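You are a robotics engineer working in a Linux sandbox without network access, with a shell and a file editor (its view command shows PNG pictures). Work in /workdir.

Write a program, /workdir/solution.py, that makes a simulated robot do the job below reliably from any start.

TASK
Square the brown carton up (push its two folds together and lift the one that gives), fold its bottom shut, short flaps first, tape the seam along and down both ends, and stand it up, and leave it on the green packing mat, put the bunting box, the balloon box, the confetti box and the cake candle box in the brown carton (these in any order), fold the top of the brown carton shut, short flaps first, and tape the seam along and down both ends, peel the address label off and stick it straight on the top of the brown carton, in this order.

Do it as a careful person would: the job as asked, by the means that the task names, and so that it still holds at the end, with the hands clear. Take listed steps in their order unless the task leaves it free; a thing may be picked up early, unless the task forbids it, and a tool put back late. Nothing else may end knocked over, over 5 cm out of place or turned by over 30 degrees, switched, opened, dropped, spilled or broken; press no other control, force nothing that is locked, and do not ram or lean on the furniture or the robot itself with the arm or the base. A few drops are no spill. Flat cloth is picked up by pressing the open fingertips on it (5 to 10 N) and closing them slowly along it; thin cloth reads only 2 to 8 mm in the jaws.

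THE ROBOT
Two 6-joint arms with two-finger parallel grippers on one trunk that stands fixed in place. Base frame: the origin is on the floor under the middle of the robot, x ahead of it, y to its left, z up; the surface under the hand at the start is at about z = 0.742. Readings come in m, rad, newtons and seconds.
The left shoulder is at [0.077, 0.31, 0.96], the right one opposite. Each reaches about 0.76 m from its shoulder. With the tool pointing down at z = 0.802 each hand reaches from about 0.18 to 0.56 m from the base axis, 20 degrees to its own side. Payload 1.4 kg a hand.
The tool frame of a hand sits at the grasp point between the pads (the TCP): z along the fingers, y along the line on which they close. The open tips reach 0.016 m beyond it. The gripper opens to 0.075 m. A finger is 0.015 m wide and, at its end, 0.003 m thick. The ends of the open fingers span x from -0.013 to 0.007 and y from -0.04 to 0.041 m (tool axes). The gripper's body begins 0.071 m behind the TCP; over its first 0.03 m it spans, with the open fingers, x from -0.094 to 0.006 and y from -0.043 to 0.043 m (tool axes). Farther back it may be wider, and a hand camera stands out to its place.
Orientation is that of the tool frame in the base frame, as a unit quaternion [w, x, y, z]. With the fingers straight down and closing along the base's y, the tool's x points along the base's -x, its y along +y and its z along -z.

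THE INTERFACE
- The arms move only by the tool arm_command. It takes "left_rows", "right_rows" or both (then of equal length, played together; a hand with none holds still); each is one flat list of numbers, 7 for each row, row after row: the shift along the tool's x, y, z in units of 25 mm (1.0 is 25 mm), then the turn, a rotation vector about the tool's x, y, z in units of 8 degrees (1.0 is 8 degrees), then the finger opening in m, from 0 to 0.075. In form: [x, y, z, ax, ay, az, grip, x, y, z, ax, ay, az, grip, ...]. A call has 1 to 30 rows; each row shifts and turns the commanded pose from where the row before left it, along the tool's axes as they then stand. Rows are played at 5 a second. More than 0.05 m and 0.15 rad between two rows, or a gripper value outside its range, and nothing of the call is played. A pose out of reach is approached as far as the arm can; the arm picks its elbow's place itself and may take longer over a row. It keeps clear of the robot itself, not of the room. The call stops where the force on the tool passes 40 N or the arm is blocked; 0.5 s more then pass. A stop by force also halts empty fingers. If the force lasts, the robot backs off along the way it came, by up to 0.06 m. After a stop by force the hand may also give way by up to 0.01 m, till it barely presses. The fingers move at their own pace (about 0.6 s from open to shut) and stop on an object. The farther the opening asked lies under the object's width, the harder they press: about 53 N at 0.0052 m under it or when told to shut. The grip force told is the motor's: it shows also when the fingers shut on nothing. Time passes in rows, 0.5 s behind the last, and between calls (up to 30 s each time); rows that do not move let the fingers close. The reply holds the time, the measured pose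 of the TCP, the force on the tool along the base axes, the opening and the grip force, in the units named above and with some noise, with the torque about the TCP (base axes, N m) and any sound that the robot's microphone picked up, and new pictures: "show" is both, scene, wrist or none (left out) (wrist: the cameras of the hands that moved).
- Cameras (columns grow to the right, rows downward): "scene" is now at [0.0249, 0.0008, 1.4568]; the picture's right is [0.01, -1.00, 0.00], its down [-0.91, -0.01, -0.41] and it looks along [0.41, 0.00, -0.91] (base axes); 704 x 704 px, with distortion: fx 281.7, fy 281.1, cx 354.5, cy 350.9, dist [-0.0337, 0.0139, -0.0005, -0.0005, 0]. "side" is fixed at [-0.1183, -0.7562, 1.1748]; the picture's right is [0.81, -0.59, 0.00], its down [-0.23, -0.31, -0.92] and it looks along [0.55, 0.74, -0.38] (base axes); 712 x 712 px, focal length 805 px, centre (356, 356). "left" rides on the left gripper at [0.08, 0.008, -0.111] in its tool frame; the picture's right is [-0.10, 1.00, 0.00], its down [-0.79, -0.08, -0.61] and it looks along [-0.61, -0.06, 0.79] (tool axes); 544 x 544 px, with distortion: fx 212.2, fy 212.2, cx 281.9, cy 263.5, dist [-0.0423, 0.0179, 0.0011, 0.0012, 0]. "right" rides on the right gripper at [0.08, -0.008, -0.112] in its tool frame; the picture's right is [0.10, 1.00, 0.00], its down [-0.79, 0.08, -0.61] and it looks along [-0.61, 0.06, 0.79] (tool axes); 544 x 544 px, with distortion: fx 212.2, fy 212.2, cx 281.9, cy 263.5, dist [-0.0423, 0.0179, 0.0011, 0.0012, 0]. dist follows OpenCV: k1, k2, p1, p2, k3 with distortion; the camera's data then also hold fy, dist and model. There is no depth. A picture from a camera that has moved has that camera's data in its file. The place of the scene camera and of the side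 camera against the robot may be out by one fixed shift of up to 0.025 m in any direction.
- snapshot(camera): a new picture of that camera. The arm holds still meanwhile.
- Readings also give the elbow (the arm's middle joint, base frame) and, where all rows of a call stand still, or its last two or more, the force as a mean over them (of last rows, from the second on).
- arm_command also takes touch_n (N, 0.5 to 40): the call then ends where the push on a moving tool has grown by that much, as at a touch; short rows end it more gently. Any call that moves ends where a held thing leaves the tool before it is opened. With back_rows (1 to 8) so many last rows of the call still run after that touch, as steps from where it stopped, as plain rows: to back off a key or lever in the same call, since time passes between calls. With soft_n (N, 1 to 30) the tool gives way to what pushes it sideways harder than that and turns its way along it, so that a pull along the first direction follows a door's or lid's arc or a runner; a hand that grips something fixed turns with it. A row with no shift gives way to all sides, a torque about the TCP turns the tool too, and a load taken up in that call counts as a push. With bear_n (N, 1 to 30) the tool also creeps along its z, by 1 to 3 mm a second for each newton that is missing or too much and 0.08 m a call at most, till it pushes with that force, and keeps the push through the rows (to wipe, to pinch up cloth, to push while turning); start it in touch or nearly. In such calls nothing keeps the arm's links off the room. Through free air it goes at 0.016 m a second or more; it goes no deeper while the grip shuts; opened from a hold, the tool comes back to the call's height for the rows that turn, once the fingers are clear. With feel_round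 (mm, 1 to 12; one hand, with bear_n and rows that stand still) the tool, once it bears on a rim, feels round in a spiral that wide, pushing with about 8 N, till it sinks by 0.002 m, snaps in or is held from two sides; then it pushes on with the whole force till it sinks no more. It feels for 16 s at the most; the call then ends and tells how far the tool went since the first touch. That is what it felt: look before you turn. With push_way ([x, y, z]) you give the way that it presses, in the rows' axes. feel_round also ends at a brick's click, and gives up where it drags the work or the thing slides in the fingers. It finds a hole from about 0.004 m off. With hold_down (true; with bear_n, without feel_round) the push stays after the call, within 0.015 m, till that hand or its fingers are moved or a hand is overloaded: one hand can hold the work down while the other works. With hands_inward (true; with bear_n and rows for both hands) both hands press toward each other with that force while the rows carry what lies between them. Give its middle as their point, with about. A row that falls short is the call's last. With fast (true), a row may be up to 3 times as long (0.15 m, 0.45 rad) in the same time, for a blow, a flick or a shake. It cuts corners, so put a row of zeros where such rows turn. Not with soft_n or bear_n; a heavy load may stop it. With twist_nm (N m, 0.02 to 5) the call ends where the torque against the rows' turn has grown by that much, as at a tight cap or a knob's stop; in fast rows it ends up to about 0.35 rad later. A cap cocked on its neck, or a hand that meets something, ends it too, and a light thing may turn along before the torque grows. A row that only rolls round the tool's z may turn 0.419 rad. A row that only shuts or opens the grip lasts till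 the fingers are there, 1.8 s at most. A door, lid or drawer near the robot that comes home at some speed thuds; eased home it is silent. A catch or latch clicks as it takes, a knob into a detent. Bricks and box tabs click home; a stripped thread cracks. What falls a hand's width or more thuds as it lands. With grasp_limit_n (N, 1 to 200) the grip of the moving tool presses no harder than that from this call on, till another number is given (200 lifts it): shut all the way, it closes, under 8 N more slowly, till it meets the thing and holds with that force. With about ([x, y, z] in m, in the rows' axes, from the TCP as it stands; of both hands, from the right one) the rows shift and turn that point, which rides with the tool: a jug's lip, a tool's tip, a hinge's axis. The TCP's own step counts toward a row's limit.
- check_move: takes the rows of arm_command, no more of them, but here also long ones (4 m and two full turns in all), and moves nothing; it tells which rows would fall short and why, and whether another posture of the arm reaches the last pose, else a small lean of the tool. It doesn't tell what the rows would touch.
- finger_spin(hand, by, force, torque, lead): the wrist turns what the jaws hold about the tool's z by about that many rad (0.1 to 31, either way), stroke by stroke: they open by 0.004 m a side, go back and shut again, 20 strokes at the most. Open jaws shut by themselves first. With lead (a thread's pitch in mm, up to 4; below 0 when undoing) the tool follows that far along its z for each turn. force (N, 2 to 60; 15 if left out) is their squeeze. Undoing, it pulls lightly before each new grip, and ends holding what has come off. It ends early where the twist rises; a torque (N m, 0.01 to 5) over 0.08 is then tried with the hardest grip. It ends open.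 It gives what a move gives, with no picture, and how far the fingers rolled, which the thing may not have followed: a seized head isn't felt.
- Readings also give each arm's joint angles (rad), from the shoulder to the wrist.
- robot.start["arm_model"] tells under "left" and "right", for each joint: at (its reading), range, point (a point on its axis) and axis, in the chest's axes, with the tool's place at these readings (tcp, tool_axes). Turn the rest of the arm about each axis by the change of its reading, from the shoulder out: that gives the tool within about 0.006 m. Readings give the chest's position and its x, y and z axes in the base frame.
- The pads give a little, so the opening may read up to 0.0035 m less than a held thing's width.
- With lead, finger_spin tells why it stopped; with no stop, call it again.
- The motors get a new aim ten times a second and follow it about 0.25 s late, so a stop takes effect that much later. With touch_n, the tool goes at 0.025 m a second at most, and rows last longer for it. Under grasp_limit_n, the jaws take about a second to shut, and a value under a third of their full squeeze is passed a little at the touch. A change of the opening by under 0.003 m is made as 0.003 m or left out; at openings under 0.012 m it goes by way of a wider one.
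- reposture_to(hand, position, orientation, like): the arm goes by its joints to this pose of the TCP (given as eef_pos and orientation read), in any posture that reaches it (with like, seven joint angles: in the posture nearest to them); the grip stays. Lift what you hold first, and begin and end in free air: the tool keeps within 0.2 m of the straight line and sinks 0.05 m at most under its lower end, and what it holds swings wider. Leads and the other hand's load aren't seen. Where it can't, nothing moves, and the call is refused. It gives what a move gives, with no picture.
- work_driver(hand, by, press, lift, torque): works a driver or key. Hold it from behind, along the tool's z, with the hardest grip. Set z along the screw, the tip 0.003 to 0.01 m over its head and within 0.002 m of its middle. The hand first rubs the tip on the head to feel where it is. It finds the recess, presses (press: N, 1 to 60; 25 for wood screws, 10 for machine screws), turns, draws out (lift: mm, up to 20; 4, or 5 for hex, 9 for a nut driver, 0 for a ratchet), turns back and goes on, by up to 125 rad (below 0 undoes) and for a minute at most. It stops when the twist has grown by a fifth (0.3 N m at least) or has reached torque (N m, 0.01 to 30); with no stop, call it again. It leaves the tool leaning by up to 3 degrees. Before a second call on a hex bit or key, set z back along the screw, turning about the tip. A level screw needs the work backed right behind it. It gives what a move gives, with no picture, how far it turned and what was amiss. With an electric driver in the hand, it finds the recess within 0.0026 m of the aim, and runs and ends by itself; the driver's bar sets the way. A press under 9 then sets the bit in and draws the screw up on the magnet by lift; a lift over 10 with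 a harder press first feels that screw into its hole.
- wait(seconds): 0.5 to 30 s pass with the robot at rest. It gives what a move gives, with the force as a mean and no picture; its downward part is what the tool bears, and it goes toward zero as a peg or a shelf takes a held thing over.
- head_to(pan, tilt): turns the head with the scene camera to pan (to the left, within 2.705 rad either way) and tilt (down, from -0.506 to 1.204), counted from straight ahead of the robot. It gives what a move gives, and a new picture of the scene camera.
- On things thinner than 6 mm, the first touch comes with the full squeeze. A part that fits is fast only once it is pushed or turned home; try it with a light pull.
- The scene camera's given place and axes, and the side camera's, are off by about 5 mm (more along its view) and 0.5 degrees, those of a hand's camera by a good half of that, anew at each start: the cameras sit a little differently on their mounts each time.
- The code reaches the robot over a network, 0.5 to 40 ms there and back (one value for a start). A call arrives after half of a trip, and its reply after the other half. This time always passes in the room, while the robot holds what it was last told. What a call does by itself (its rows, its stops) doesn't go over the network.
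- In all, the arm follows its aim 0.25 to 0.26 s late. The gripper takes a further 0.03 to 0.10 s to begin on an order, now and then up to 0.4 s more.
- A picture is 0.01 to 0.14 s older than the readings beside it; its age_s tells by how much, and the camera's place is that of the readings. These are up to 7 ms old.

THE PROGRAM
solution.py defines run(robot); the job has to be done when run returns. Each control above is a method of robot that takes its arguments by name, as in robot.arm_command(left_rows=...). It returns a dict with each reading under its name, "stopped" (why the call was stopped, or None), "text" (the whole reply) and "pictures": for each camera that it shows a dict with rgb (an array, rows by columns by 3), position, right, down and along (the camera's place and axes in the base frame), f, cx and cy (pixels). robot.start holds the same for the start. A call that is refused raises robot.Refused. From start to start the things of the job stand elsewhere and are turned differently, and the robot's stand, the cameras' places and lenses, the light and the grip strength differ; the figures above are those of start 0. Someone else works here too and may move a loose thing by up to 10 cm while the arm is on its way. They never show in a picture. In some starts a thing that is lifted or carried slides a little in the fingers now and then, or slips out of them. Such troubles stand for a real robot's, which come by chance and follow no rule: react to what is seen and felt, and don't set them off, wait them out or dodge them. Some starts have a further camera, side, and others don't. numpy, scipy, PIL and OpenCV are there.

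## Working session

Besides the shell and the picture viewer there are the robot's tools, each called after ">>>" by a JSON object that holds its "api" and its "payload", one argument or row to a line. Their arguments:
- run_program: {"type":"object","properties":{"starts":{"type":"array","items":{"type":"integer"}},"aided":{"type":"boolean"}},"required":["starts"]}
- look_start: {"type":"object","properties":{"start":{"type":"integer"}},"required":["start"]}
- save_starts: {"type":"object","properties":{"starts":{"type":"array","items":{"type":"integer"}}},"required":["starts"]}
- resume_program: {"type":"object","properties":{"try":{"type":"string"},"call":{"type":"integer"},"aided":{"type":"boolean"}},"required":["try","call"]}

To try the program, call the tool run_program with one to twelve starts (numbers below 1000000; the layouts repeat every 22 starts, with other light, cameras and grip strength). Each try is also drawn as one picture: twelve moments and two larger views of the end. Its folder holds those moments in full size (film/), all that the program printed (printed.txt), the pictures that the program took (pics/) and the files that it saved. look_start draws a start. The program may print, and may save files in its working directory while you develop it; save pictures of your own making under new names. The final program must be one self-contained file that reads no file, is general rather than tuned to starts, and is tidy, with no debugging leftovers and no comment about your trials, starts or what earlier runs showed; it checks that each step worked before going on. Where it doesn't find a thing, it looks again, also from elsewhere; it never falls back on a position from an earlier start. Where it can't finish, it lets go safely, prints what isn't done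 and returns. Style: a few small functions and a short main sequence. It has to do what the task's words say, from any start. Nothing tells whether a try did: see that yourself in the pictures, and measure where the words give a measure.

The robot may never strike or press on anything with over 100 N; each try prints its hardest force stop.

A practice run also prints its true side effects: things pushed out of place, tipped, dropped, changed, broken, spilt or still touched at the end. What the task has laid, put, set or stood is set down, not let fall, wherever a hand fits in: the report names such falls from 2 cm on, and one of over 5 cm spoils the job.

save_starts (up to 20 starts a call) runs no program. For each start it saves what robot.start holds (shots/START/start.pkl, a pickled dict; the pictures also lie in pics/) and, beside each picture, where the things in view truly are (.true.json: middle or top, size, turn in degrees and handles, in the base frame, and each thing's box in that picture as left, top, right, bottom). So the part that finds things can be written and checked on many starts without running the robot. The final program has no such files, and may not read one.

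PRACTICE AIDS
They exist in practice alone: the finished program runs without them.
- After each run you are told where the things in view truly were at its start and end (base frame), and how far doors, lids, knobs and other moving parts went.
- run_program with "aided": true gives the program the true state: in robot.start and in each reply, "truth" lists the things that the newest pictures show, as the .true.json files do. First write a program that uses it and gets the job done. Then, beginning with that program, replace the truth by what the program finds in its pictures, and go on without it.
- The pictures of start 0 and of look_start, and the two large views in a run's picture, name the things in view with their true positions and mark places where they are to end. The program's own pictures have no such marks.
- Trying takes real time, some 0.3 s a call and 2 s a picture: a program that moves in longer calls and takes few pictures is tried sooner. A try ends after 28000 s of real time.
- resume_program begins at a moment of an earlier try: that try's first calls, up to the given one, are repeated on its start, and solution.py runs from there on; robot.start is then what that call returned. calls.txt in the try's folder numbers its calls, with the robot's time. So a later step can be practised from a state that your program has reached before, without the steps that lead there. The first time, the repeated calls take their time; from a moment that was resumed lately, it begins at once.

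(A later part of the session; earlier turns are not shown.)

View /workdir/v/a.png

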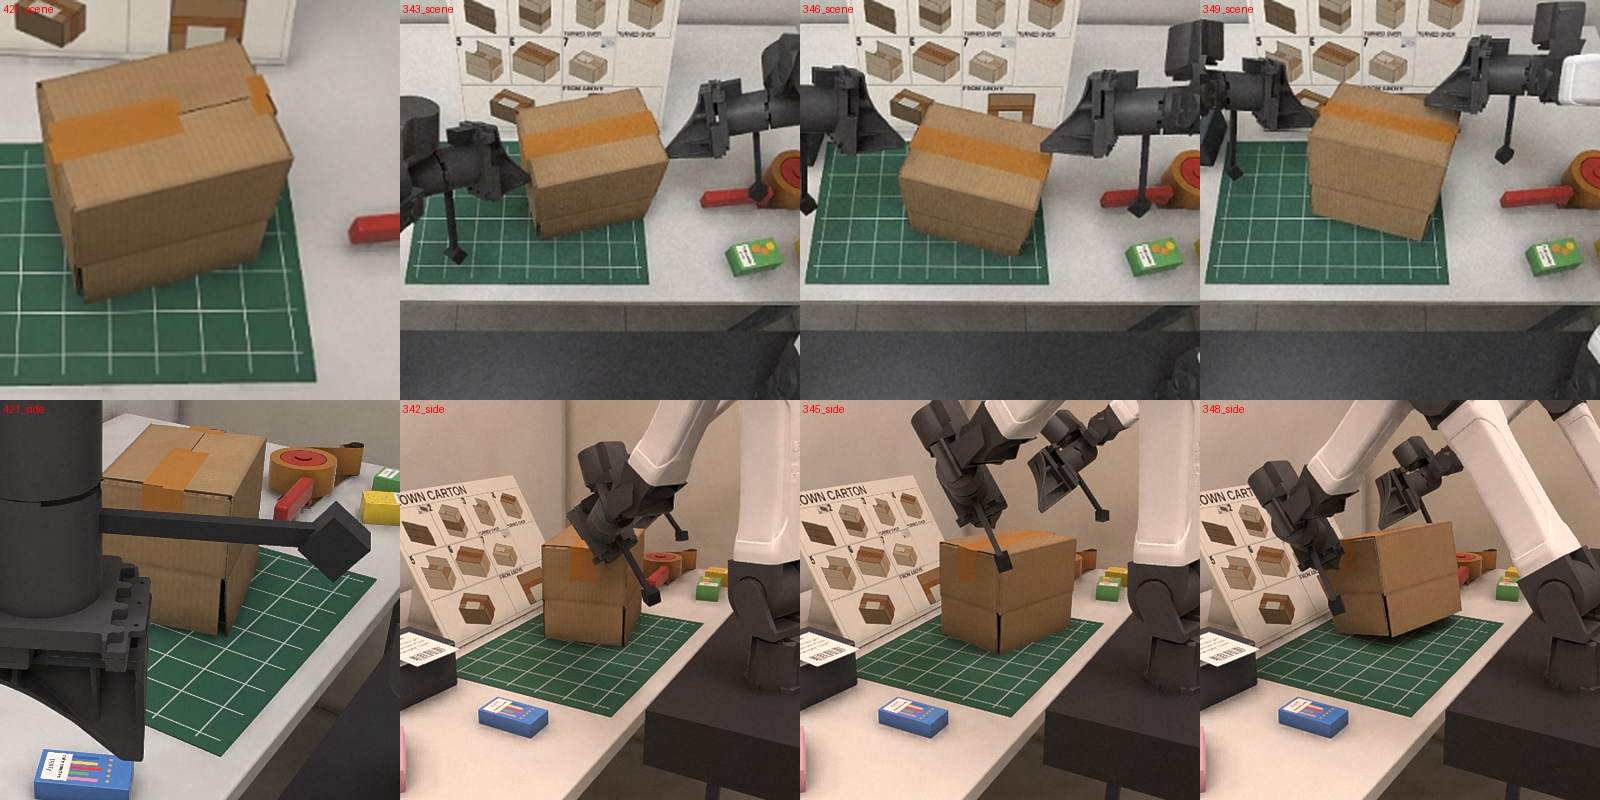

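```bash
cd /workdir && ls && wc -l src/*.py && cat build.sh && cat cfg.py && cat /tmp/k18.txt | tail -30
```

```text
D7.pkl
LAY.pkl
__pycache__
a1.py
a2.py
b1.py
build.sh
cfg.py
dev.py
dry.py
e1.py
e10.py
e11.py
e12.py
e13.py
e14.py
e15.py
e16.py
e17.py
e18.py
e19.py
e2.py
e20.py
e21.py
e22.py
e23.py
e24.py
e25.py
e26.py
e27.py
e28.py
e29.py
e3.py
e30.py
e31.py
e32.py
e33.py
e34.py
e35.py
e4.py
e40.py
e41.py
e42.py
e5.py
e6.py
e7.py
e8.py
e9.py
ed.py
g1.py
k1.py
k10.py
k11.py
k12.py
k13.py
k14.py
k15.py
k16.py
k17.py
k18.py
k19.py
k2.py
k20.py
k21.py
k22.py
k3.py
k4.py
k5.py
k6.py
k7.py
k8.py
k9.py
kin.py
last.sh
lay.py
lg.sh
lib.py
lib0.py
mont.py
p1.py
pics
runs
scan.py
shots
solution.py
src
start0
t1.py
tgrid.py
tools_montage.py
top.py
v
vd.py
vis0.py
   164 src/a_geom.py
   125 src/b_cam.py
   228 src/c_move.py
   174 src/d_plan.py
    95 src/e_carton.py
   216 src/f_see.py
   142 src/f_watch.py
    55 src/g_handle.py
   116 src/h_square.py
   147 src/i_flaps.py
   101 src/j_gun.py
   113 src/k_boxes.py
    83 src/l_label.py
   153 src/m_job.py
   161 src/z_dev.py
  2073 total
#!/bin/bash
cd /workdir; cat src/[a-y]_*.py src/z_dev.py ${1:-e41.py} | sed '/^#CFG/r cfg.py' > solution.py; python3 -m py_compile solution.py
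RESUME=['/workdir/runs/072_start18/cp_21.pkl','/workdir/runs/072_start7/cp_18.pkl','/workdir/runs/072_start10/cp_04.pkl']; STEPS=1; CHUNK=2
0 [ 0.435 -0.05 ] 4s 2; 5; 6; 2; 5; 5; 1; 1
1 [0.485 0.   ] 4s 3; 5; 6; 2; 5; 5; 1; 1
2 [0.485 0.   ] 3s 2; 5; 6; 2; 5; 5; 1; 1
3 [0.435 0.1  ] 4s 2; 5; 6; 2; 5; 5; 1; 1
4 [0.585 0.1  ] 4s 4; 5; 6; 2; 5; 5; 1; 1
5 [0.435 0.   ] 4s 2; 5; 6; 2; 5; 5; 1; 1
6 [ 0.485 -0.05 ] 0s 3; FAIL squaring the carton up: there is no room for the right hand ['raise_flap', 'choose'] [(-0.998, 'r:J3@0 -0.998')]
7 [0.435 0.05 ] 4s 2; 5; 6; 2; 5; 5; 1; 1
8 [0.535 0.05 ] 4s 3; 5; 6; 2; 5; 5; 1; 1
9 [ 0.535 -0.05 ] 4s 2; 5; 6; 2; 5; 5; 1; 1
10 [ 0.535 -0.05 ] 4s 3; 5; 6; 2; 5; 5; 1; 1
11 [0.535 0.05 ] 4s 1; 5; 6; 2; 5; 5; 1; 1
12 [0.485 0.1  ] 4s 2; 5; 6; 2; 5; 5; 1; 1
13 [0.485 0.1  ] 4s 3; 5; 6; 2; 5; 5; 1; 1
14 [0.485 0.05 ] 5s 2; 5; 6; 2; 5; 5; 1; 1
15 [0.485 0.05 ] 4s 4; 5; 6; 2; 5; 5; 1; 1
16 [ 0.485 -0.1  ] 4s 3; 5; 6; 2; 5; 5; 1; 1
17 [0.485 0.1  ] 4s 3; 5; 6; 2; 5; 5; 1; 1
18 [0.435 0.   ] 4s 1; 6; 6; 2; 5; 5; 1; 1
19 [ 0.435 -0.05 ] 4s 2; 5; 6; 2; 5; 5; 1; 1
20 [0.485 0.   ] 4s 1; 5; 6; 2; 5; 5; 1; 1
21 [0.485 0.05 ] 4s 1; 5; 6; 2; 5; 5; 1; 1

real	0m44.043s
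user	1m21.533s
sys	0m0.125s
```

```bash
cd /workdir && cat src/a_geom.py src/b_cam.py src/c_move.py
```

```text
import contextlib
import copy
import heapq
import re
from itertools import product

import cv2
import numpy as np
from scipy.optimize import least_squares
from scipy.spatial.transform import Rotation

DEG = np.pi / 180
SIDE = {"left": 1, "right": -1}
OPEN, TIP = 0.075, 0.016


class Failed(Exception):
    """A step that cannot be finished."""


# ---------------------------------------------------------------- geometry

def V(*a):
    return np.array(a, float)


X, Y, Z = np.eye(3)
DOWN = np.diag([-1.0, 1.0, -1.0])


def unit(v):
    return np.asarray(v, float) / np.linalg.norm(v)


def cross(a, b):
    if a.ndim > 1 or b.ndim > 1:
        return np.cross(a, b)
    return V(a[1] * b[2] - a[2] * b[1], a[2] * b[0] - a[0] * b[2], a[0] * b[1] - a[1] * b[0])


def rot(v):
    return cv2.Rodrigues(np.asarray(v, float))[0]


def rotvec(R):
    return Rotation.from_matrix(R).as_rotvec()


def wrap(a, period=2 * np.pi):
    return (a + period / 2) % period - period / 2


def frame(z, x):
    """The tool axes with the fingers along z and the camera's side toward x."""
    z = unit(z)
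    x = unit(x - z * (x @ z))
    return np.column_stack([x, cross(z, x), z])


def between(a, b, t):
    return a[0] + (b[0] - a[0]) * t, a[1] @ rot(rotvec(a[1].T @ b[1]) * t)


# ---------------------------------------------------------------- arm kinematics

LOW = V(-2.583, -1.536, 0.035, -1.536, 0.035, -2.059)
HIGH = V(2.583, 2.059, 3.054, 1.536, 3.107, 2.059)
UPPER, FORE = 0.264, np.hypot(0.245, 0.06)
GIVE = 1 / V(340, 380, 300, 13.8, 14.2, 10.8)
FLEX = V(0.001, 0.001, 0.001, 0.011, 0.007, 0.007)
CAMERA = V(0.08, 0, -0.111)


def shoulder(side):
    return V(0.06, 0.3 * SIDE[side], 0.96)


def joints_for(side, p, R):
    """The six joint angles for a tool pose, and the room left to the nearest limit."""
    w = p - 0.1662 * R[:, 2] - 0.044 * R[:, 0] - shoulder(side)
    yaw = np.arctan2(w[1], w[0])
    A = rot(-yaw * Z) @ R
    swing, pitch = np.arcsin(np.clip(A[1, 2], -1, 1)), np.arctan2(-A[2, 2], A[0, 2])
    B = rot(-swing * Z) @ rot(-pitch * Y) @ A
    r, z = np.hypot(w[0], w[1]) - 0.02 - 0.074 * np.cos(pitch), w[2] + 0.074 * np.sin(pitch)
    d = np.hypot(r, z)
    lift = np.arctan2(r, z) - np.arccos(np.clip((UPPER**2 + d * d - FORE**2) / (2 * UPPER * d), -1, 1))
    fore = np.arctan2(UPPER * np.cos(lift) - z, r - UPPER * np.sin(lift)) + np.arctan2(0.06, 0.245)
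    q = V(yaw, lift, fore - lift + np.pi / 2, pitch - fore, swing + np.pi / 2, np.arctan2(B[2, 1], B[1, 1]))
    return q, min((q - LOW).min(), (HIGH - q).min(), (0.511 - d) * 8)


def chain(side, q):
    """The tool's pose for six joint angles, with a point on each joint's axis and the axes."""
    links = [(Z, 0, 0.02 * X), (Y, 0, UPPER * Z), (Y, np.pi / 2, V(0.245, 0, 0.06)),
             (Y, 0, 0.074 * X), (Z, np.pi / 2, 0 * X), (X, 0, 0 * X)]
    p, R, points, axes = shoulder(side), np.eye(3), [], []
    for angle, (axis, zero, link) in zip(q, links):
        points.append(p)
        axes.append(R @ axis)
        R = R @ rot(axis * (angle - zero))
        p = p + R @ link
    R = R @ rot(Y * np.pi / 2)
    return p + R @ V(0.044, 0, 0.1662), R, np.array(points), np.array(axes)


def error_terms(side, p, R):
    """How joint offsets, sag, the arm's seat and the camera's seat each shift and turn the tool."""
    _, _, P, A = chain(side, joints_for(side, p, R)[0])
    J = np.vstack([cross(A, p - P).T, A.T])
    masses = [((P[1] + P[2]) / 2, 1.0, 1), ((P[2] + P[3]) / 2, 0.9, 2), (P[4], 0.5, 3), (P[4] + R[:, 2] * 0.06, 0.8, 5)]
    load = [sum(cross(c - P[i], -9.8 * m * Z) @ A[i] for c, m, k in masses if k >= i) for i in range(6)]
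    seat, lens = np.eye(6), np.kron(np.eye(2), R)
    seat[:3, 3:] = cross(np.eye(3), p - P[0]).T
    lens[:3, 3:] = cross(R.T, -R @ CAMERA).T
    return np.hstack([J, (J * load)[:, 1:5], seat, lens])


ERROR_MEAN = np.r_[np.zeros(6), 0.001, 0.0, 0.011, 0.007, np.zeros(12)]
ERROR_SPREAD = np.r_[0.015, 0.015, 0.02, 0.03, 0.03, 0.03, 0.001, 0.001, 0.004, 0.006,
                     0.012, 0.012, 0.004, 0.01, 0.01, 0.012, [0.002] * 3, [0.005] * 3]


# ---------------------------------------------------------------- the room that an arm takes

FINGER = np.array([(0, 0.002, 0.013, 0.004), (-0.004, 0.003, 0, 0.007), (0, 0.005, -0.02, 0.007), (-0.025, 0.005, -0.02, 0.007),
                   (-0.002, 0.008, -0.04, 0.009), (-0.045, 0.008, -0.04, 0.009), (-0.002, 0.015, -0.057, 0.009),
                   (-0.045, 0.015, -0.057, 0.009), (-0.087, 0.015, -0.057, 0.009)])
PALM = np.array([(x, y, -0.074, 0.013) for x in (-0.005, -0.045, -0.085) for y in (-0.031, 0, 0.031)]
                + [(-0.044, 0, z, 0.031) for z in (-0.1, -0.13, -0.165)]
                + [(0.015, 0, -0.122, 0.008), (0.045, 0, -0.122, 0.008), (0.087, 0, -0.12, 0.019)])


def balls(side, pose, opening=0.0):
    """Balls (x, y, z, radius) that fill the hand and the arm; the first two are the fingertips."""
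    p, R = pose
    fingers = np.stack([(FINGER + [0, opening / 2, 0, 0]) * [1, s, 1, 1] for s in (1, -1)], 1).reshape(-1, 4)
    hand = np.vstack([fingers, PALM])
    _, _, P, A = chain(side, joints_for(side, p, R)[0])
    arm = [(*(P[4] + A[4] * 0.06), 0.04), (*(P[4] + (P[3] - P[4]) * 0.6), 0.036), (*P[3], 0.045), (*P[2], 0.05)]
    bend = P[2] + cross(unit(P[3] - P[2]), A[2]) * 0.06
    arm += [(*(bend + (P[3] - bend) * t), 0.036) for t in (0.1, 0.3, 0.5, 0.7, 0.85)]
    return np.vstack([np.column_stack([p + hand[:, :3] @ R.T, hand[:, 3]]), arm])


CORNERS = np.array(list(product((-1.0, 1.0), repeat=3)))


class Block:
    """A box in the room: its middle, its axes and its half sizes."""

    def __init__(self, p, R, half):
        self.p, self.R, self.half = np.asarray(p, float), R, np.asarray(half, float)

    def points(self, shares):
        return self.p + (shares * self.half) @ self.R.T

    def clearance(self, balls):
        d = abs((balls[:, :3] - self.p) @ self.R) - self.half
        return (np.linalg.norm(np.maximum(d, 0), axis=1) + np.minimum(d.max(1), 0) - balls[:, 3]).min()


PLINTH = Block(V(0.04, 0, 0.816), np.eye(3), V(0.12, 0.45, 0.05))
TABLE = Block(V(0.6, 0, 0.64), np.eye(3), V(0.5, 1, 0.1))


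# ---------------------------------------------------------------- cameras

class Camera:
    """One picture, its colours balanced on the table, with the place it was taken from."""

    def __init__(self, shot):
        self.rgb = shot["rgb"]
        self.p = np.array(shot["position"], float)
        self.R = Rotation.from_matrix(np.column_stack([shot["right"], shot["down"], shot["along"]])).as_matrix()
        self.f, self.c = V(shot["f"], shot.get("fy", shot["f"])), V(shot["cx"], shot["cy"])
        self.k = np.array(shot.get("dist", [0] * 5), float)
        some = self.rgb[::4, ::4].reshape(-1, 3).astype(np.float32)
        grey = some[(np.ptp(some, axis=1) < 0.45 * some.mean(1)) & (some.max(1) < 252)]
        white = np.median(grey[grey.min(1) >= np.percentile(grey.min(1), 85)], 0)
        self.image = self.rgb.astype(np.float32) / white

    def pixel(self, P):
        Q = (np.asarray(P, float) - self.p) @ self.R
        depth = np.maximum(Q[..., 2], 1e-3)
        x, y = np.clip(Q[..., 0] / depth, -3, 3), np.clip(Q[..., 1] / depth, -3, 3)
        k, r = self.k, x * x + y * y
        g = 1 + r * (k[0] + r * (k[1] + r * k[4]))
        return np.stack([x * g + 2 * k[2] * x * y + k[3] * (r + 2 * x * x),
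                         y * g + k[2] * (r + 2 * y * y) + 2 * k[3] * x * y], -1) * self.f + self.c

    def ray(self, uv):
        uv = np.asarray(uv, float)
        K = np.array([[self.f[0], 0, self.c[0]], [0, self.f[1], self.c[1]], [0, 0, 1]])
        xy = cv2.undistortPoints(uv.reshape(-1, 1, 2), K, self.k).reshape(uv.shape)
        return np.concatenate([xy, np.ones(xy.shape[:-1] + (1,))], -1) @ self.R.T

    def on_level(self, uv, z):
        d = self.ray(uv)
        return self.p + d * ((z - self.p[2]) / d[..., 2:])

    def moved(self, x, pivot):
        cam, R = copy.copy(self), rot(x[3:6])
        cam.R, cam.p = R @ self.R, pivot + R @ (self.p - pivot) + x[:3]
        return cam


def sample(image, uv):
    """The image's values at these pixels; nan outside it."""
    flat = uv.reshape(len(uv), -1, 2).astype(np.float32)
    out = cv2.remap(image, flat[..., 0], flat[..., 1], cv2.INTER_LINEAR, borderValue=(np.nan,) * 4)
    return out.reshape(uv.shape[:-1] + image.shape[2:])


# ---------------------------------------------------------------- the mat as a measuring grid

MAT, MAT_TOP, TABLE_TOP = V(0.16, 0.22), 0.742, 0.74


def mat_green(image):
    r, g, b = np.moveaxis(cv2.blur(image, (3, 3)), -1, 0)
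    return (g > 1.2 * r) & (g > 0.98 * b) & (b > 0.92 * r) & (g > 0.14) & (g < 0.75)


def mat_marks(step=0.0125):
    """Points on the mat's printed lines and on its rim, their normals, and which are on the rim."""
    xs, ys = np.arange(-0.1375, 0.14, step), np.arange(-0.1875, 0.19, step)
    marks = [(x, y, 0, 1, 0) for y in np.arange(-4, 5) * 0.05 for x in xs if abs(x % 0.05 - 0.025) > 0.006]
    marks += [(x, y, 1, 0, 0) for x in np.arange(-2.5, 3) * 0.05 for y in ys if abs(wrap(y, 0.05)) > 0.006]
    for s in (1, -1):
        marks += [(x, s * MAT[1], 0, s, 1) for x in np.arange(-0.15, 0.151, step)]
        marks += [(s * MAT[0], y, s, 0, 1) for y in np.arange(-0.2125, 0.213, step)]
    m = np.array(marks)
    return m[:, :2] @ [X, Y], m[:, 2:4] @ [X, Y], m[:, 4] > 0


def rough_mat_fit(cam, mat, pivot, green, spread):
    """The shift and turn of the camera that bring green inside the mat's rim and white outside it."""
    white = cv2.erode((cam.image.min(2) > 0.7).astype(np.uint8), np.ones((7, 7)))

    def rays(mask):
        d = cam.ray(np.argwhere(mask[::5, ::5] > 0)[:, ::-1] * 5.0) if mask[::5, ::5].any() else np.zeros((0, 3))
        d = d[d[:, 2] < -0.3]
        P = cam.p + d * ((mat[2] - cam.p[2]) / d[:, 2:]) - mat
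        return d[(abs(P[:, :2]) < MAT + 0.08).all(1)]

    inside, outside = rays(cv2.erode(green, np.ones((3, 3)))), rays(white)
    d, sign = np.vstack([inside, outside]), np.r_[np.ones(len(inside)), -np.ones(len(outside))]

    def misfit(x):
        p, e = cam.moved(x, pivot).p, d @ rot(x[3:]).T
        P = p + e * ((mat[2] - p[2]) / e[:, 2:]) - mat
        return np.r_[np.maximum(0, sign * (abs(P[:, :2]) - MAT).max(1) + 0.003) / 0.008, 2 * x / spread]

    return least_squares(misfit, np.zeros(6), loss="cauchy", x_scale=spread, max_nfev=25).x


def fit_to_mat(cam, mat, pivot, spread, rough=False):
    """The shift and turn about pivot that put the camera where the mat's lines say, with its covariance."""
    marks, normals, rim = mat_marks()
    green, light = mat_green(cam.image).astype(np.float32), np.ascontiguousarray(cam.image[..., 0])
    x = rough_mat_fit(cam, mat, pivot, green, spread) if rough else np.zeros(6)
    for reach in (0.018, 0.012, 0.007, 0.005):
        now, t, k = cam.moved(x, pivot), np.arange(-reach - 0.006, reach + 0.00601, 0.0005), 12
        uv = now.pixel(mat + marks[:, None] + normals[:, None] * t[:, None])
        lum, on = cv2.blur(sample(light, uv), (3, 1)), sample(green, uv) > 0.5
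        before, after = lum[:, :-2 * k], lum[:, 2 * k:]
        line = (lum[:, k:-k] - np.maximum(before, after)) * (on[:, :-2 * k] & on[:, 2 * k:])
        edge = (lum[:, k + 2:2 - k] - lum[:, k - 2:-k - 2]) * (on[:, :-2 * k] & (after > 0.6)) * 1.5
        score = cv2.blur(np.nan_to_num(np.where(rim[:, None], edge, line)), (3, 1))
        best = score.argmax(1)
        i = np.flatnonzero((score.max(1) > 0.06) & (best > 0) & (best < score.shape[1] - 1)
                           & ((mat + marks - now.p) @ now.R[:, 2] > 0.04))
        if len(i) < 30:
            return None
        a, b, c = (score[i, best[i] + n] for n in (-1, 0, 1))
        found = t[best[i] + k] + 0.00025 * (a - c) / np.minimum(a - 2 * b + c, -1e-6)
        d = (mat + marks[i] + normals[i] * found[:, None] - now.p) @ now.R
        weight = np.minimum(np.linalg.norm(uv[i, -1] - uv[i, 0], axis=1) / np.ptp(t), 1200) / (100 * reach)

        def misfit(x):
            there = cam.moved(x, pivot)
            e = d @ there.R.T
            P = there.p + e * ((mat[2] - there.p[2]) / e[:, 2:]) - mat
            return np.r_[((P - marks[i]) * normals[i]).sum(1) * weight, x / spread]

        fit = least_squares(misfit, x, loss="cauchy", x_scale=spread)
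        x = fit.x
    return (x, np.linalg.inv(fit.jac.T @ fit.jac)) if np.median(abs(fit.fun[:-6])) < 0.8 else None


# ---------------------------------------------------------------- moving

class Hand:
    """One arm: its last commanded pose, and what is known of how its readings differ from the truth."""

    def __init__(self, side, reply):
        self.side, self.s = side, SIDE[side]
        self.read(reply)
        self.aim, self.grip, self.trim, self.astray = self.reading, OPEN, np.zeros(3), False
        self.hold()
        self.error, self.doubt = ERROR_MEAN.copy(), np.diag(ERROR_SPREAD**2)

    def hold(self, load=np.zeros((0, 4)), weight=0.0, centre=0 * Z, source=None):
        """Note what the hand holds: balls that fill it, its weight and its centre of gravity (tool axes), and where it took it."""
        self.load, self.weight, self.centre, self.source = load, weight, centre, source

    def read(self, reply):
        w, x, y, z = reply[self.side + "_orientation"]
        self.reading = np.array(reply[self.side + "_eef_pos"]), Rotation.from_quat([x, y, z, w]).as_matrix()
        self.force = np.array(reply.get(self.side + "_mean force", reply[self.side + "_contact_force"]))
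        self.torque, self.opening = np.array(reply[self.side + "_wrist_torque"]), reply[self.side + "_opening"]
        self.squeeze = reply[self.side + "_finger_force"]

    def offset(self, pose, terms=16):
        return error_terms(self.side, *pose)[:, :terms] @ self.error[:terms]

    def to_true(self, pose):
        e = self.offset(pose)
        return pose[0] + e[:3], rot(e[3:]) @ pose[1]

    def to_reading(self, pose):
        guess = pose
        for _ in range(2):
            e = self.offset(guess)
            guess = pose[0] - e[:3], rot(-e[3:]) @ pose[1]
        return guess

    def learn(self, H, seen, noise):
        gain = self.doubt @ H.T @ np.linalg.inv(H @ self.doubt @ H.T + noise)
        self.error = self.error + gain @ (seen - H @ self.error)
        self.doubt = self.doubt - gain @ H @ self.doubt

    def room(self, pose):
        return joints_for(self.side, *self.to_reading(pose))[1]

    def body(self, pose):
        """Balls that fill the arm, the hand and what it holds."""
        held = np.column_stack([pose[0] + self.load[:, :3] @ pose[1].T, self.load[:, 3]])
        return np.vstack([balls(self.side, pose[:2], pose[2] if len(pose) > 2 else self.grip), held])

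    @property
    def pose(self):
        return self.to_true(self.reading)

    def command(self, pose):
        """What to aim at so that the hand comes to this pose while it exerts the pose's force there."""
        p, R = self.to_reading(pose[:2])
        wrench = self.weight * np.r_[Z, cross(R @ self.centre, Z)]
        if len(pose) > 3:
            wrench += np.r_[pose[3], cross(R[:, 2] * TIP, pose[3])] if len(pose[3]) == 3 else pose[3]
        if wrench.any():
            q = joints_for(self.side, p, R)[0]
            _, _, P, A = chain(self.side, q)
            p, R = chain(self.side, q + (GIVE + FLEX) * (cross(A, p - P) @ wrench[:3] + A @ wrench[3:]))[:2]
        return p + self.trim, R


class Rig:
    """The robot, with absolute moves in the frame in which the head camera sees the mat."""

    def __init__(self, robot):
        self.robot, self.reply = robot, robot.start
        self.left, self.right = self.hands = [Hand(side, robot.start) for side in SIDE]
        self.mat = self.head_error = self.also_brown = self.carton = self.gun_home = None
        self.things, self.stowed, self.troubled, self.labelled = {}, {}, False, False

    def call(self, name, **args):
        self.reply = getattr(self.robot, name)(**args)
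        for hand in self.hands:
            if hand.side + "_eef_pos" in self.reply:
                hand.read(self.reply)
        return self.reply

    def play(self, tracks, **options):
        """Play one (pose as read, opening) a row for each hand."""
        length = max(len(track) for track in tracks.values())
        tracks = {hand: track + track[-1:] * (length - len(track)) for hand, track in tracks.items()}
        for first in range(0, length, 30):
            parts, args = {hand: track[first:first + 30] for hand, track in tracks.items()}, {}
            for hand, part in parts.items():
                (p, R), rows = hand.aim, []
                for (p1, R1), grip in part:
                    rows += [*(R.T @ (p1 - p) / 0.025), *(rotvec(R.T @ R1) / (8 * DEG)), grip]
                    p, R = p1, R1
                args[hand.side + "_rows"] = [float(v) for v in rows]
            reply = self.call("arm_command", **args, **options)
            short = re.search(r"row (\d+):.*short by ([\d.]+) m and ([\d.]+) rad", reply["text"])
            for hand, part in parts.items():
                poses, hand.grip = [hand.aim] + [pose for pose, _ in part], part[-1][1]
                hand.aim, hand.astray = poses[-1], hand.astray or bool(short or reply["stopped"])
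                if reply["stopped"]:
                    hand.aim = hand.reading
                elif short:
                    a, b = poses[int(short[1]) - 1:][:2]
                    missed = (float(short[2]) + 0.14 * float(short[3])) * (f"{hand.side} hand out of reach" in reply["text"])
                    hand.aim = between(a, b, max(0.0, 1 - missed / (gap(a, b) + 1e-9)))
            if reply["stopped"] or (short and max(gap(hand.aim, track[-1][0]) for hand, track in tracks.items()) > 0.015):
                raise Failed("a move was stopped" if reply["stopped"] else "a move fell short")

    def move(self, paths, speed=0.2, turn=0.7, rest=0, **options):
        """Lead each hand through its waypoints (position, axes[, opening]), in step with the other."""
        legs = max(len(path) for path in paths.values())
        tracks = {hand: [] for hand in paths}
        last = {hand: (hand.aim, hand.grip) for hand in paths}
        for leg in range(legs):
            ends = {hand: (hand.command(path[leg]), path[leg][2] if len(path[leg]) > 2 else last[hand][1])
                    if leg < len(path) else last[hand] for hand, path in paths.items()}
            rows = max(rows_needed(last[hand][0], ends[hand][0], speed, turn) for hand in paths)
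            for hand in paths:
                tracks[hand] += [(between(last[hand][0], ends[hand][0], (n + 1) / rows), ends[hand][1])
                                 for n in range(rows)]
            last = ends
        for hand, track in tracks.items():
            if min(joints_for(hand.side, *pose)[1] for pose, _ in track) < 0:
                raise Failed(f"a move of the {hand.side} hand is out of reach")
            track += track[-1:] * rest
        self.play(tracks, **options)

    def swing(self, goals, **options):
        """Bring each hand to its pose by turning all joints evenly."""
        tracks = {}
        for hand, goal in goals.items():
            if hand.room(goal[:2]) < 0:
                raise Failed(f"a pose of the {hand.side} hand is out of reach")
            hand.trim = np.zeros(3)
            grip = goal[2] if len(goal) > 2 else hand.grip
            tracks[hand] = [(pose, grip) for pose in sweep(hand.side, hand.aim, hand.command(goal))]
        self.play(tracks, **options)

    def travel(self, hand, goal, blocks=()):
        """Bring a hand to a pose, round the things, these blocks and the other hand."""
        other = self.other(hand)
        vias = route(hand, goal, [*self.things.values(), *blocks], other.body(other.pose))
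        hand.trim = np.zeros(3)
        aims = [hand.aim] + [hand.command(pose) for pose in [*vias, goal]]
        self.play({hand: [(pose, goal[2]) for a, b in zip(aims, aims[1:]) for pose in sweep(hand.side, a, b)]})

    def reset(self, hand, pose):
        """Send a hand to a pose by its joints, so that its aim is known again after a stop."""
        hand.trim = np.zeros(3)
        p, R = hand.command(pose)
        self.call("reposture_to", hand=hand.side, position=p.tolist(), orientation=np.roll(Rotation.from_matrix(R).as_quat(), 1).tolist())
        hand.aim, hand.astray = (p, R), False

    def other(self, hand):
        return self.right if hand is self.left else self.left

    def settle(self, poses, within=0.001, speed=0.1):
        """Go to poses in free air, and take out what the soft joints leave of the way."""
        for _ in range(4):
            self.move({hand: [pose] for hand, pose in poses.items()}, speed=speed, rest=1)
            misses = {hand: pose[0] - hand.pose[0] for hand, pose in poses.items()}
            if max(np.linalg.norm(miss) for miss in misses.values()) < within:
                break
            for hand, miss in misses.items():
                hand.trim = np.clip(hand.trim + 0.9 * miss, -0.04, 0.04)

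    def grip(self, hand, opening, **options):
        self.play({hand: [(hand.aim, opening)] * 2}, **options)
        return hand.opening

    def look(self, hand):
        """A picture of the hand's camera, placed by the mat where that shows; the arm's errors are learnt from it."""
        raw, pivot = Camera(self.call("snapshot", camera=hand.side)["pictures"][hand.side]), hand.reading[0]
        H = error_terms(hand.side, *hand.reading)
        slack = np.r_[[0.0008] * 3, [0.3 * DEG] * 3]
        spread = np.sqrt(np.diag(H @ hand.doubt @ H.T) + slack**2)
        known = H @ hand.error
        cam = raw.moved(known, pivot)
        fit = fit_to_mat(cam, self.mat, pivot + known[:3], 3 * spread, rough=spread[3:].max() > DEG)
        if fit is None or (abs(fit[0]) > 5 * spread).any():
            return cam
        hand.learn(H, known + fit[0], fit[1] + np.diag(slack**2))
        return cam.moved(fit[0], pivot + known[:3])


def gap(a, b):
    return np.linalg.norm(a[0] - b[0]) + 0.1 * np.linalg.norm(a[1] - b[1])


def sweep(side, a, b, pace=1.0):
    """Poses from a to b with all joints turning evenly, each within one row's reach of the last."""
    q0, q1 = joints_for(side, *a)[0], joints_for(side, *b)[0]
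    poses = [chain(side, q0 + (q1 - q0) * t)[:2] for t in np.linspace(0, 1, 9)]
    rows = int(np.ceil(8 / pace * max(max(np.linalg.norm(b[0] - a[0]) / 0.042, np.linalg.norm(rotvec(a[1].T @ b[1])) / 0.135)
                                      for a, b in zip(poses, poses[1:])) + 1e-6))
    return [chain(side, q0 + (q1 - q0) * (n + 1) / rows)[:2] for n in range(rows)]


def rows_needed(a, b, speed, turn):
    return int(max(1, np.ceil(np.linalg.norm(b[0] - a[0]) / (0.2 * speed) - 0.02),
                   np.ceil(np.linalg.norm(rotvec(a[1].T @ b[1])) / (0.2 * turn) - 0.02)))


def parked(hand):
    return V(0.2, 0.5 * hand.s, 0.99), rot(hand.s * 0.5 * Z) @ DOWN


def calibrate(rig):
    """Show each hand's camera the mat from several postures."""
    views = [(-0.07, 0.17, 0.17, -10, 25, 0), (-0.09, 0.10, 0.14, -75, 25, 20), (-0.12, 0.03, 0.13, -20, 5, -25),
             (-0.11, 0.14, 0.14, 50, 25, 25), (-0.02, 0.20, 0.15, -70, 20, -25), (-0.08, 0.12, 0.2, -30, 40, 0)]
    for hand in rig.hands:
        for x, y, z, yaw, pitch, roll in views:
            R = rot(hand.s * yaw * DEG * Z) @ rot(-pitch * DEG * Y) @ rot(hand.s * roll * DEG * X) @ DOWN
            p = rig.mat + V(x, hand.s * y, z)
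            while hand.room((p, R)) < 0.1 and p[0] > 0.25:
                p = p - 0.02 * X
            if hand.room((p, R)) > 0.05:
                rig.swing({hand: (p, R)})
                rig.look(hand)
        rig.swing({hand: parked(hand)})
    common = np.mean([hand.error[10:12] for hand in rig.hands], 0)
    rig.mat[:2] -= common
    for hand in rig.hands:
        hand.error[10:12] -= common
```

```bash
cd /workdir && cat src/d_plan.py src/e_carton.py
```

```text
# ---------------------------------------------------------------- choosing poses

def level(yaw):
    return V(np.cos(yaw), np.sin(yaw), 0)


def bearing(d):
    return np.arctan2(d[1], d[0])


def lean(yaw, pitch, camera=0):
    """Tool axes: fingers toward yaw and pitch below level; the camera under them (0), left (90) or right (-90)."""
    z, left = level(yaw * DEG) * np.cos(pitch * DEG) - Z * np.sin(pitch * DEG), level((yaw + 90) * DEG)
    return frame(z, cross(left, z) * np.cos(camera * DEG) + left * np.sin(camera * DEG))


def tips(p, R, opening=0.0):
    """The pose that has the middle of the fingertips at p."""
    return p - R[:, 2] * TIP, R, opening


def low_tip(p, R, opening):
    """The pose that has the lower finger's tip at p."""
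    return tips(p + R[:, 1] * np.sign(R[2, 1]) * (opening / 2 + 0.0015), R, opening)


def apart(a, b):
    return (np.linalg.norm(a[:, None, :3] - b[None, :, :3], axis=2) - a[:, None, 3] - b[None, :, 3]).min()


def room_at(hand, pose, blocks, other=None):
    """The room that a pose leaves to the joints' limits and to the things around (m, roughly); about -1 where the robot won't aim."""
    room = joints_for(hand.side, *pose[:2])[1]
    if room < 0.03:
        return room - 1
    body = hand.body(pose)
    own = min(0.15 * room, PLINTH.clearance(body), 1.0 if other is None else apart(body, other))
    if own < 0.035 or len(pose) > 3:
        aim = hand.command(pose)
        aimed = balls(hand.side, aim)
        spare = min(0.15 * joints_for(hand.side, *aim)[1], PLINTH.clearance(aimed))
        if spare < 0.001:
            return spare - 1
        own = min(own, spare + 0.005, 1.0 if other is None else apart(aimed, other) + 0.005)
    return min(own, TABLE.clearance(body[10:]) + 0.004, *[block.clearance(body) for block in blocks])


def margin(hand, path, blocks=(), other=None, floor=-1.0):
    least = 1.0
    for n, pose in enumerate(path):
        least = min(least, room_at(hand, pose, blocks, None if other is None else other[min(n, len(other) - 1)]))
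        if least < floor:
            break
    return least


def overhead(hand, x=0.36, y=0.42):
    return V(x, y * hand.s, 1.2), lean(-20 * hand.s, 25), 0.0


def route(hand, goal, blocks, other):
    """The poses by which to swing to the goal so that the way is short and keeps clear."""
    nodes, grip = [hand.pose, goal[:2]], goal[2]
    for p, R in nodes[:2]:
        back, out = -0.05 * R[:, 2], 0.08 * hand.s * Y
        nodes += [(p + step, R) for step in (0.05 * Z, 0.12 * Z, 0.2 * Z, back, back + 0.08 * Z, out + 0.08 * Z, out + 0.16 * Z)]
    nodes += [parked(hand), (V(0.33, 0.3 * hand.s, 1.06), lean(0, 55)), (V(0.3, 0.45 * hand.s, 0.98), lean(0, 55)),
              overhead(hand)[:2], overhead(hand, 0.44, 0.08)[:2]]
    nodes = nodes[:2] + [node for node in nodes[2:] if hand.room(node) > 0.05]
    ends = min(room_at(hand, (*nodes[0], hand.grip), blocks, other), room_at(hand, goal, blocks, other), 0.003)
    queue, done = [(0.0, 0, (0,), True)], set()
    while queue:
        cost, last, way, checked = heapq.heappop(queue)
        if last in done:
            continue
        if not checked:
            rooms = np.array([room_at(hand, (*pose, grip), blocks, other) for pose in sweep(hand.side, nodes[way[-2]], nodes[last], 0.6)])
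            if rooms.min() > ends - 0.006:
                heapq.heappush(queue, (cost + (np.maximum(0, 0.03 - rooms) ** 2).sum() * 4000, last, way, True))
        elif last == 1:
            return [nodes[n] for n in way[1:-1]]
        else:
            done.add(last)
            for n in set(range(len(nodes))) - done:
                heapq.heappush(queue, (cost + 0.3 + 5 * gap(nodes[last], nodes[n]), n, way + (n,), False))
    raise Failed(f"the {hand.side} hand finds no free way")


def choose(hand, options, blocks=(), other=None, enough=0.025):
    """The first of these paths that leaves enough room, or else the one that leaves most."""
    best, most = None, -np.inf
    for path in options:
        room = margin(hand, path, blocks, other, most)
        if room > most:
            best, most = path, room
        if most >= enough:
            break
    best and most<0.004 and say('   choose', hand.side, '%.3f' % most, best[0][1][:, 2], best[0][1][:, 0], why(hand,best,blocks,other) if most<0.015 else '')  # DEV
    if most < -0.01:
        raise Failed(f"there is no room for the {hand.side} hand")
    return best


def bodies(hand, path):
    return [hand.body(pose) for pose in path]


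def leanings(hand, p, pitches=(60, 50, 70, 40), turns=(0, 20, -20, 40, -40)):
    """Easy tool axes for touching the point p from above."""
    ahead = bearing(p - shoulder(hand.side)) / DEG
    return [lean(ahead - hand.s * turn, pitch) for turn in turns for pitch in pitches]


def raised(pose, height):
    return (pose[0] + height * Z, *pose[1:])


def pushing(pose, force):
    return (*pose[:3], force)


def backed(pose, distance, opening=None):
    return pose[0] - pose[1][:, 2] * distance, pose[1], pose[2] if opening is None else opening


def choose_hand(rig, ways, blocks, hands, enough=0.025):
    """The hand, and the path of those that ways offers for it, that leave most room."""
    offers = []
    for hand in hands:
        with contextlib.suppress(Failed):
            path = choose(hand, ways(hand), blocks, enough=enough)
            offers.append((min(margin(hand, path, blocks), enough) - 0.01 * gap(hand.pose, path[0]), hand, path))
    if not offers:
        raise Failed("neither hand has room")
    return max(offers, key=lambda offer: offer[0])[1:]


def park(rig, hand, carton):
    if gap(hand.pose, parked(hand)) > 0.03:
        try:
            rig.travel(hand, (*parked(hand), hand.grip), carton.blocks())
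        except Failed:
            hand.astray = True
    if hand.astray:
        rig.reset(hand, parked(hand))


def set_down(rig, hand, pose, blocks):
    """Bring what the hand holds down to this pose, let go of it and rise."""
    rig.travel(hand, (*raised(pose, 0.06)[:2], 0.0), blocks)
    rig.settle({hand: raised(pose, 0.06)[:2]}, within=0.002)
    rig.move({hand: [raised(pose, 0.006)[:2]]}, speed=0.07)
    hand.hold()
    rig.move({hand: [pose[:2]]}, speed=0.04, rest=1)
    rig.grip(hand, pose[2])
    rig.move({hand: [raised(pose, 0.06)]}, speed=0.1)


def withdraw(rig, carton):
    """Get both hands out of whatever went wrong: what one still holds goes back to where it lay."""
    for hand in sorted(rig.hands, key=lambda hand: hand.source is not None):
        with contextlib.suppress(Failed):
            holding = hand.source is not None and hand.opening > 0.012 and hand.squeeze > 4
            if not holding:
                hand.hold()
            if gap(hand.pose, parked(hand)) > 0.03:
                pose, hand.trim = (*hand.pose, 0.0 if holding else min(OPEN, hand.opening + 0.015)), np.zeros(3)
                rig.move({hand: [pose]}, speed=0.05, rest=2)
                rig.move({hand: max(([backed(pose, 0.05)], [raised(pose, 0.06)], [raised(backed(pose, 0.03), 0.03)]),
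                                    key=lambda path: margin(hand, path, carton.blocks()))}, speed=0.06)
            if holding:
                set_down(rig, hand, hand.source, carton.blocks())


# ---------------------------------------------------------------- the carton

LONG, WIDE, TALL, BOARD, FLAP = 0.21, 0.15, 0.101, 0.0035, 0.076
WALLS = ("front", "right", "back", "left")
BOTTOM, TOP = -1, 1
LYING = np.column_stack([-Y, X, Z])


class Carton:
    """The carton: the middle of its front wall's inside, its axes (along, bottom to top, front to back) and its folds."""

    def __init__(self, p, R, skew=2 * DEG, flaps=None):
        self.p, self.R, self.skew = np.asarray(p, float), R, skew
        self.flaps = flaps or {(wall, end): 0.0 for wall in WALLS for end in (BOTTOM, TOP)}

    def but(self, **changes):
        other = copy.copy(self)
        other.flaps = dict(self.flaps)
        vars(other).update(changes)
        return other

    def spot(self, u, v, w):
        return self.p + self.R @ V(u, v, w)

    @property
    def middle(self):
        return self.spot(WIDE / 2 * np.cos(self.skew), 0, WIDE / 2 * np.sin(self.skew))

    @property
    def top(self):
        return self.middle + (TALL + BOARD) / 2 * Z

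    def placed(self, middle, R):
        return self.but(p=middle - R @ self.R.T @ (self.middle - self.p), R=R)

    def wall(self, name):
        """The wall as a block: its x runs round the carton, its z points inward."""
        side, k = WIDE * V(np.cos(self.skew), 0, np.sin(self.skew)), WALLS.index(name)
        corners = [-X * LONG / 2, X * LONG / 2, X * LONG / 2 + side, -X * LONG / 2 + side]
        a, b = corners[k], corners[(k + 1) % 4]
        along = unit(b - a)
        inward = cross(along, Y)
        return Block(self.spot(*((a + b) / 2 - inward * BOARD / 2)), self.R @ np.column_stack([along, Y, inward]),
                     V(np.linalg.norm(b - a) / 2, TALL / 2 - BOARD * (k % 2), BOARD / 2))

    def facing(self, way):
        return min(WALLS, key=lambda name: self.wall(name).R[:, 2] @ way)

    @property
    def seam(self):
        """The way along the carton that leads to the robot's left."""
        return self.R[:, 0] * np.sign(self.R[1, 0])

    @property
    def near(self):
        return self.facing(cross(Z, self.seam))

    @property
    def far(self):
        return self.facing(cross(self.seam, Z))

    def folded(self, name, angle):
        return self.but(flaps={**self.flaps, (name, self.upper): angle})

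    def shut(self, end):
        return min(self.flaps[wall, end] for wall in WALLS) > 78 * DEG

    @property
    def rigid(self):
        """Whether shut flaps at one end keep it square."""
        return self.shut(BOTTOM) or self.shut(TOP)

    def like(self, other, within, turn=6 * DEG):
        return np.linalg.norm((self.p - other.p)[:2]) < within and np.linalg.norm(rotvec(self.R @ other.R.T)) < turn

    @property
    def upper(self):
        return TOP if self.R[2, 1] > 0 else BOTTOM

    def on_flap(self, name, end, angle=None):
        """The middle of the flap's crease, the way to its free edge, and the way that it folds."""
        wall, angle = self.wall(name), self.flaps[name, end] if angle is None else angle
        out, inward = wall.R[:, 1] * end, wall.R[:, 2]
        return (wall.p + out * wall.half[1], out * np.cos(angle) + inward * np.sin(angle),
                inward * np.cos(angle) - out * np.sin(angle))

    def flap(self, name, end):
        crease, out, inward = self.on_flap(name, end)
        return Block(crease + out * FLAP / 2, np.column_stack([cross(out, inward), out, inward]),
                     V(self.wall(name).half[0] - 0.003, FLAP / 2, BOARD / 2))

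    def blocks(self):
        return [self.wall(name) for name in WALLS] + [self.flap(*key) for key in self.flaps]
```

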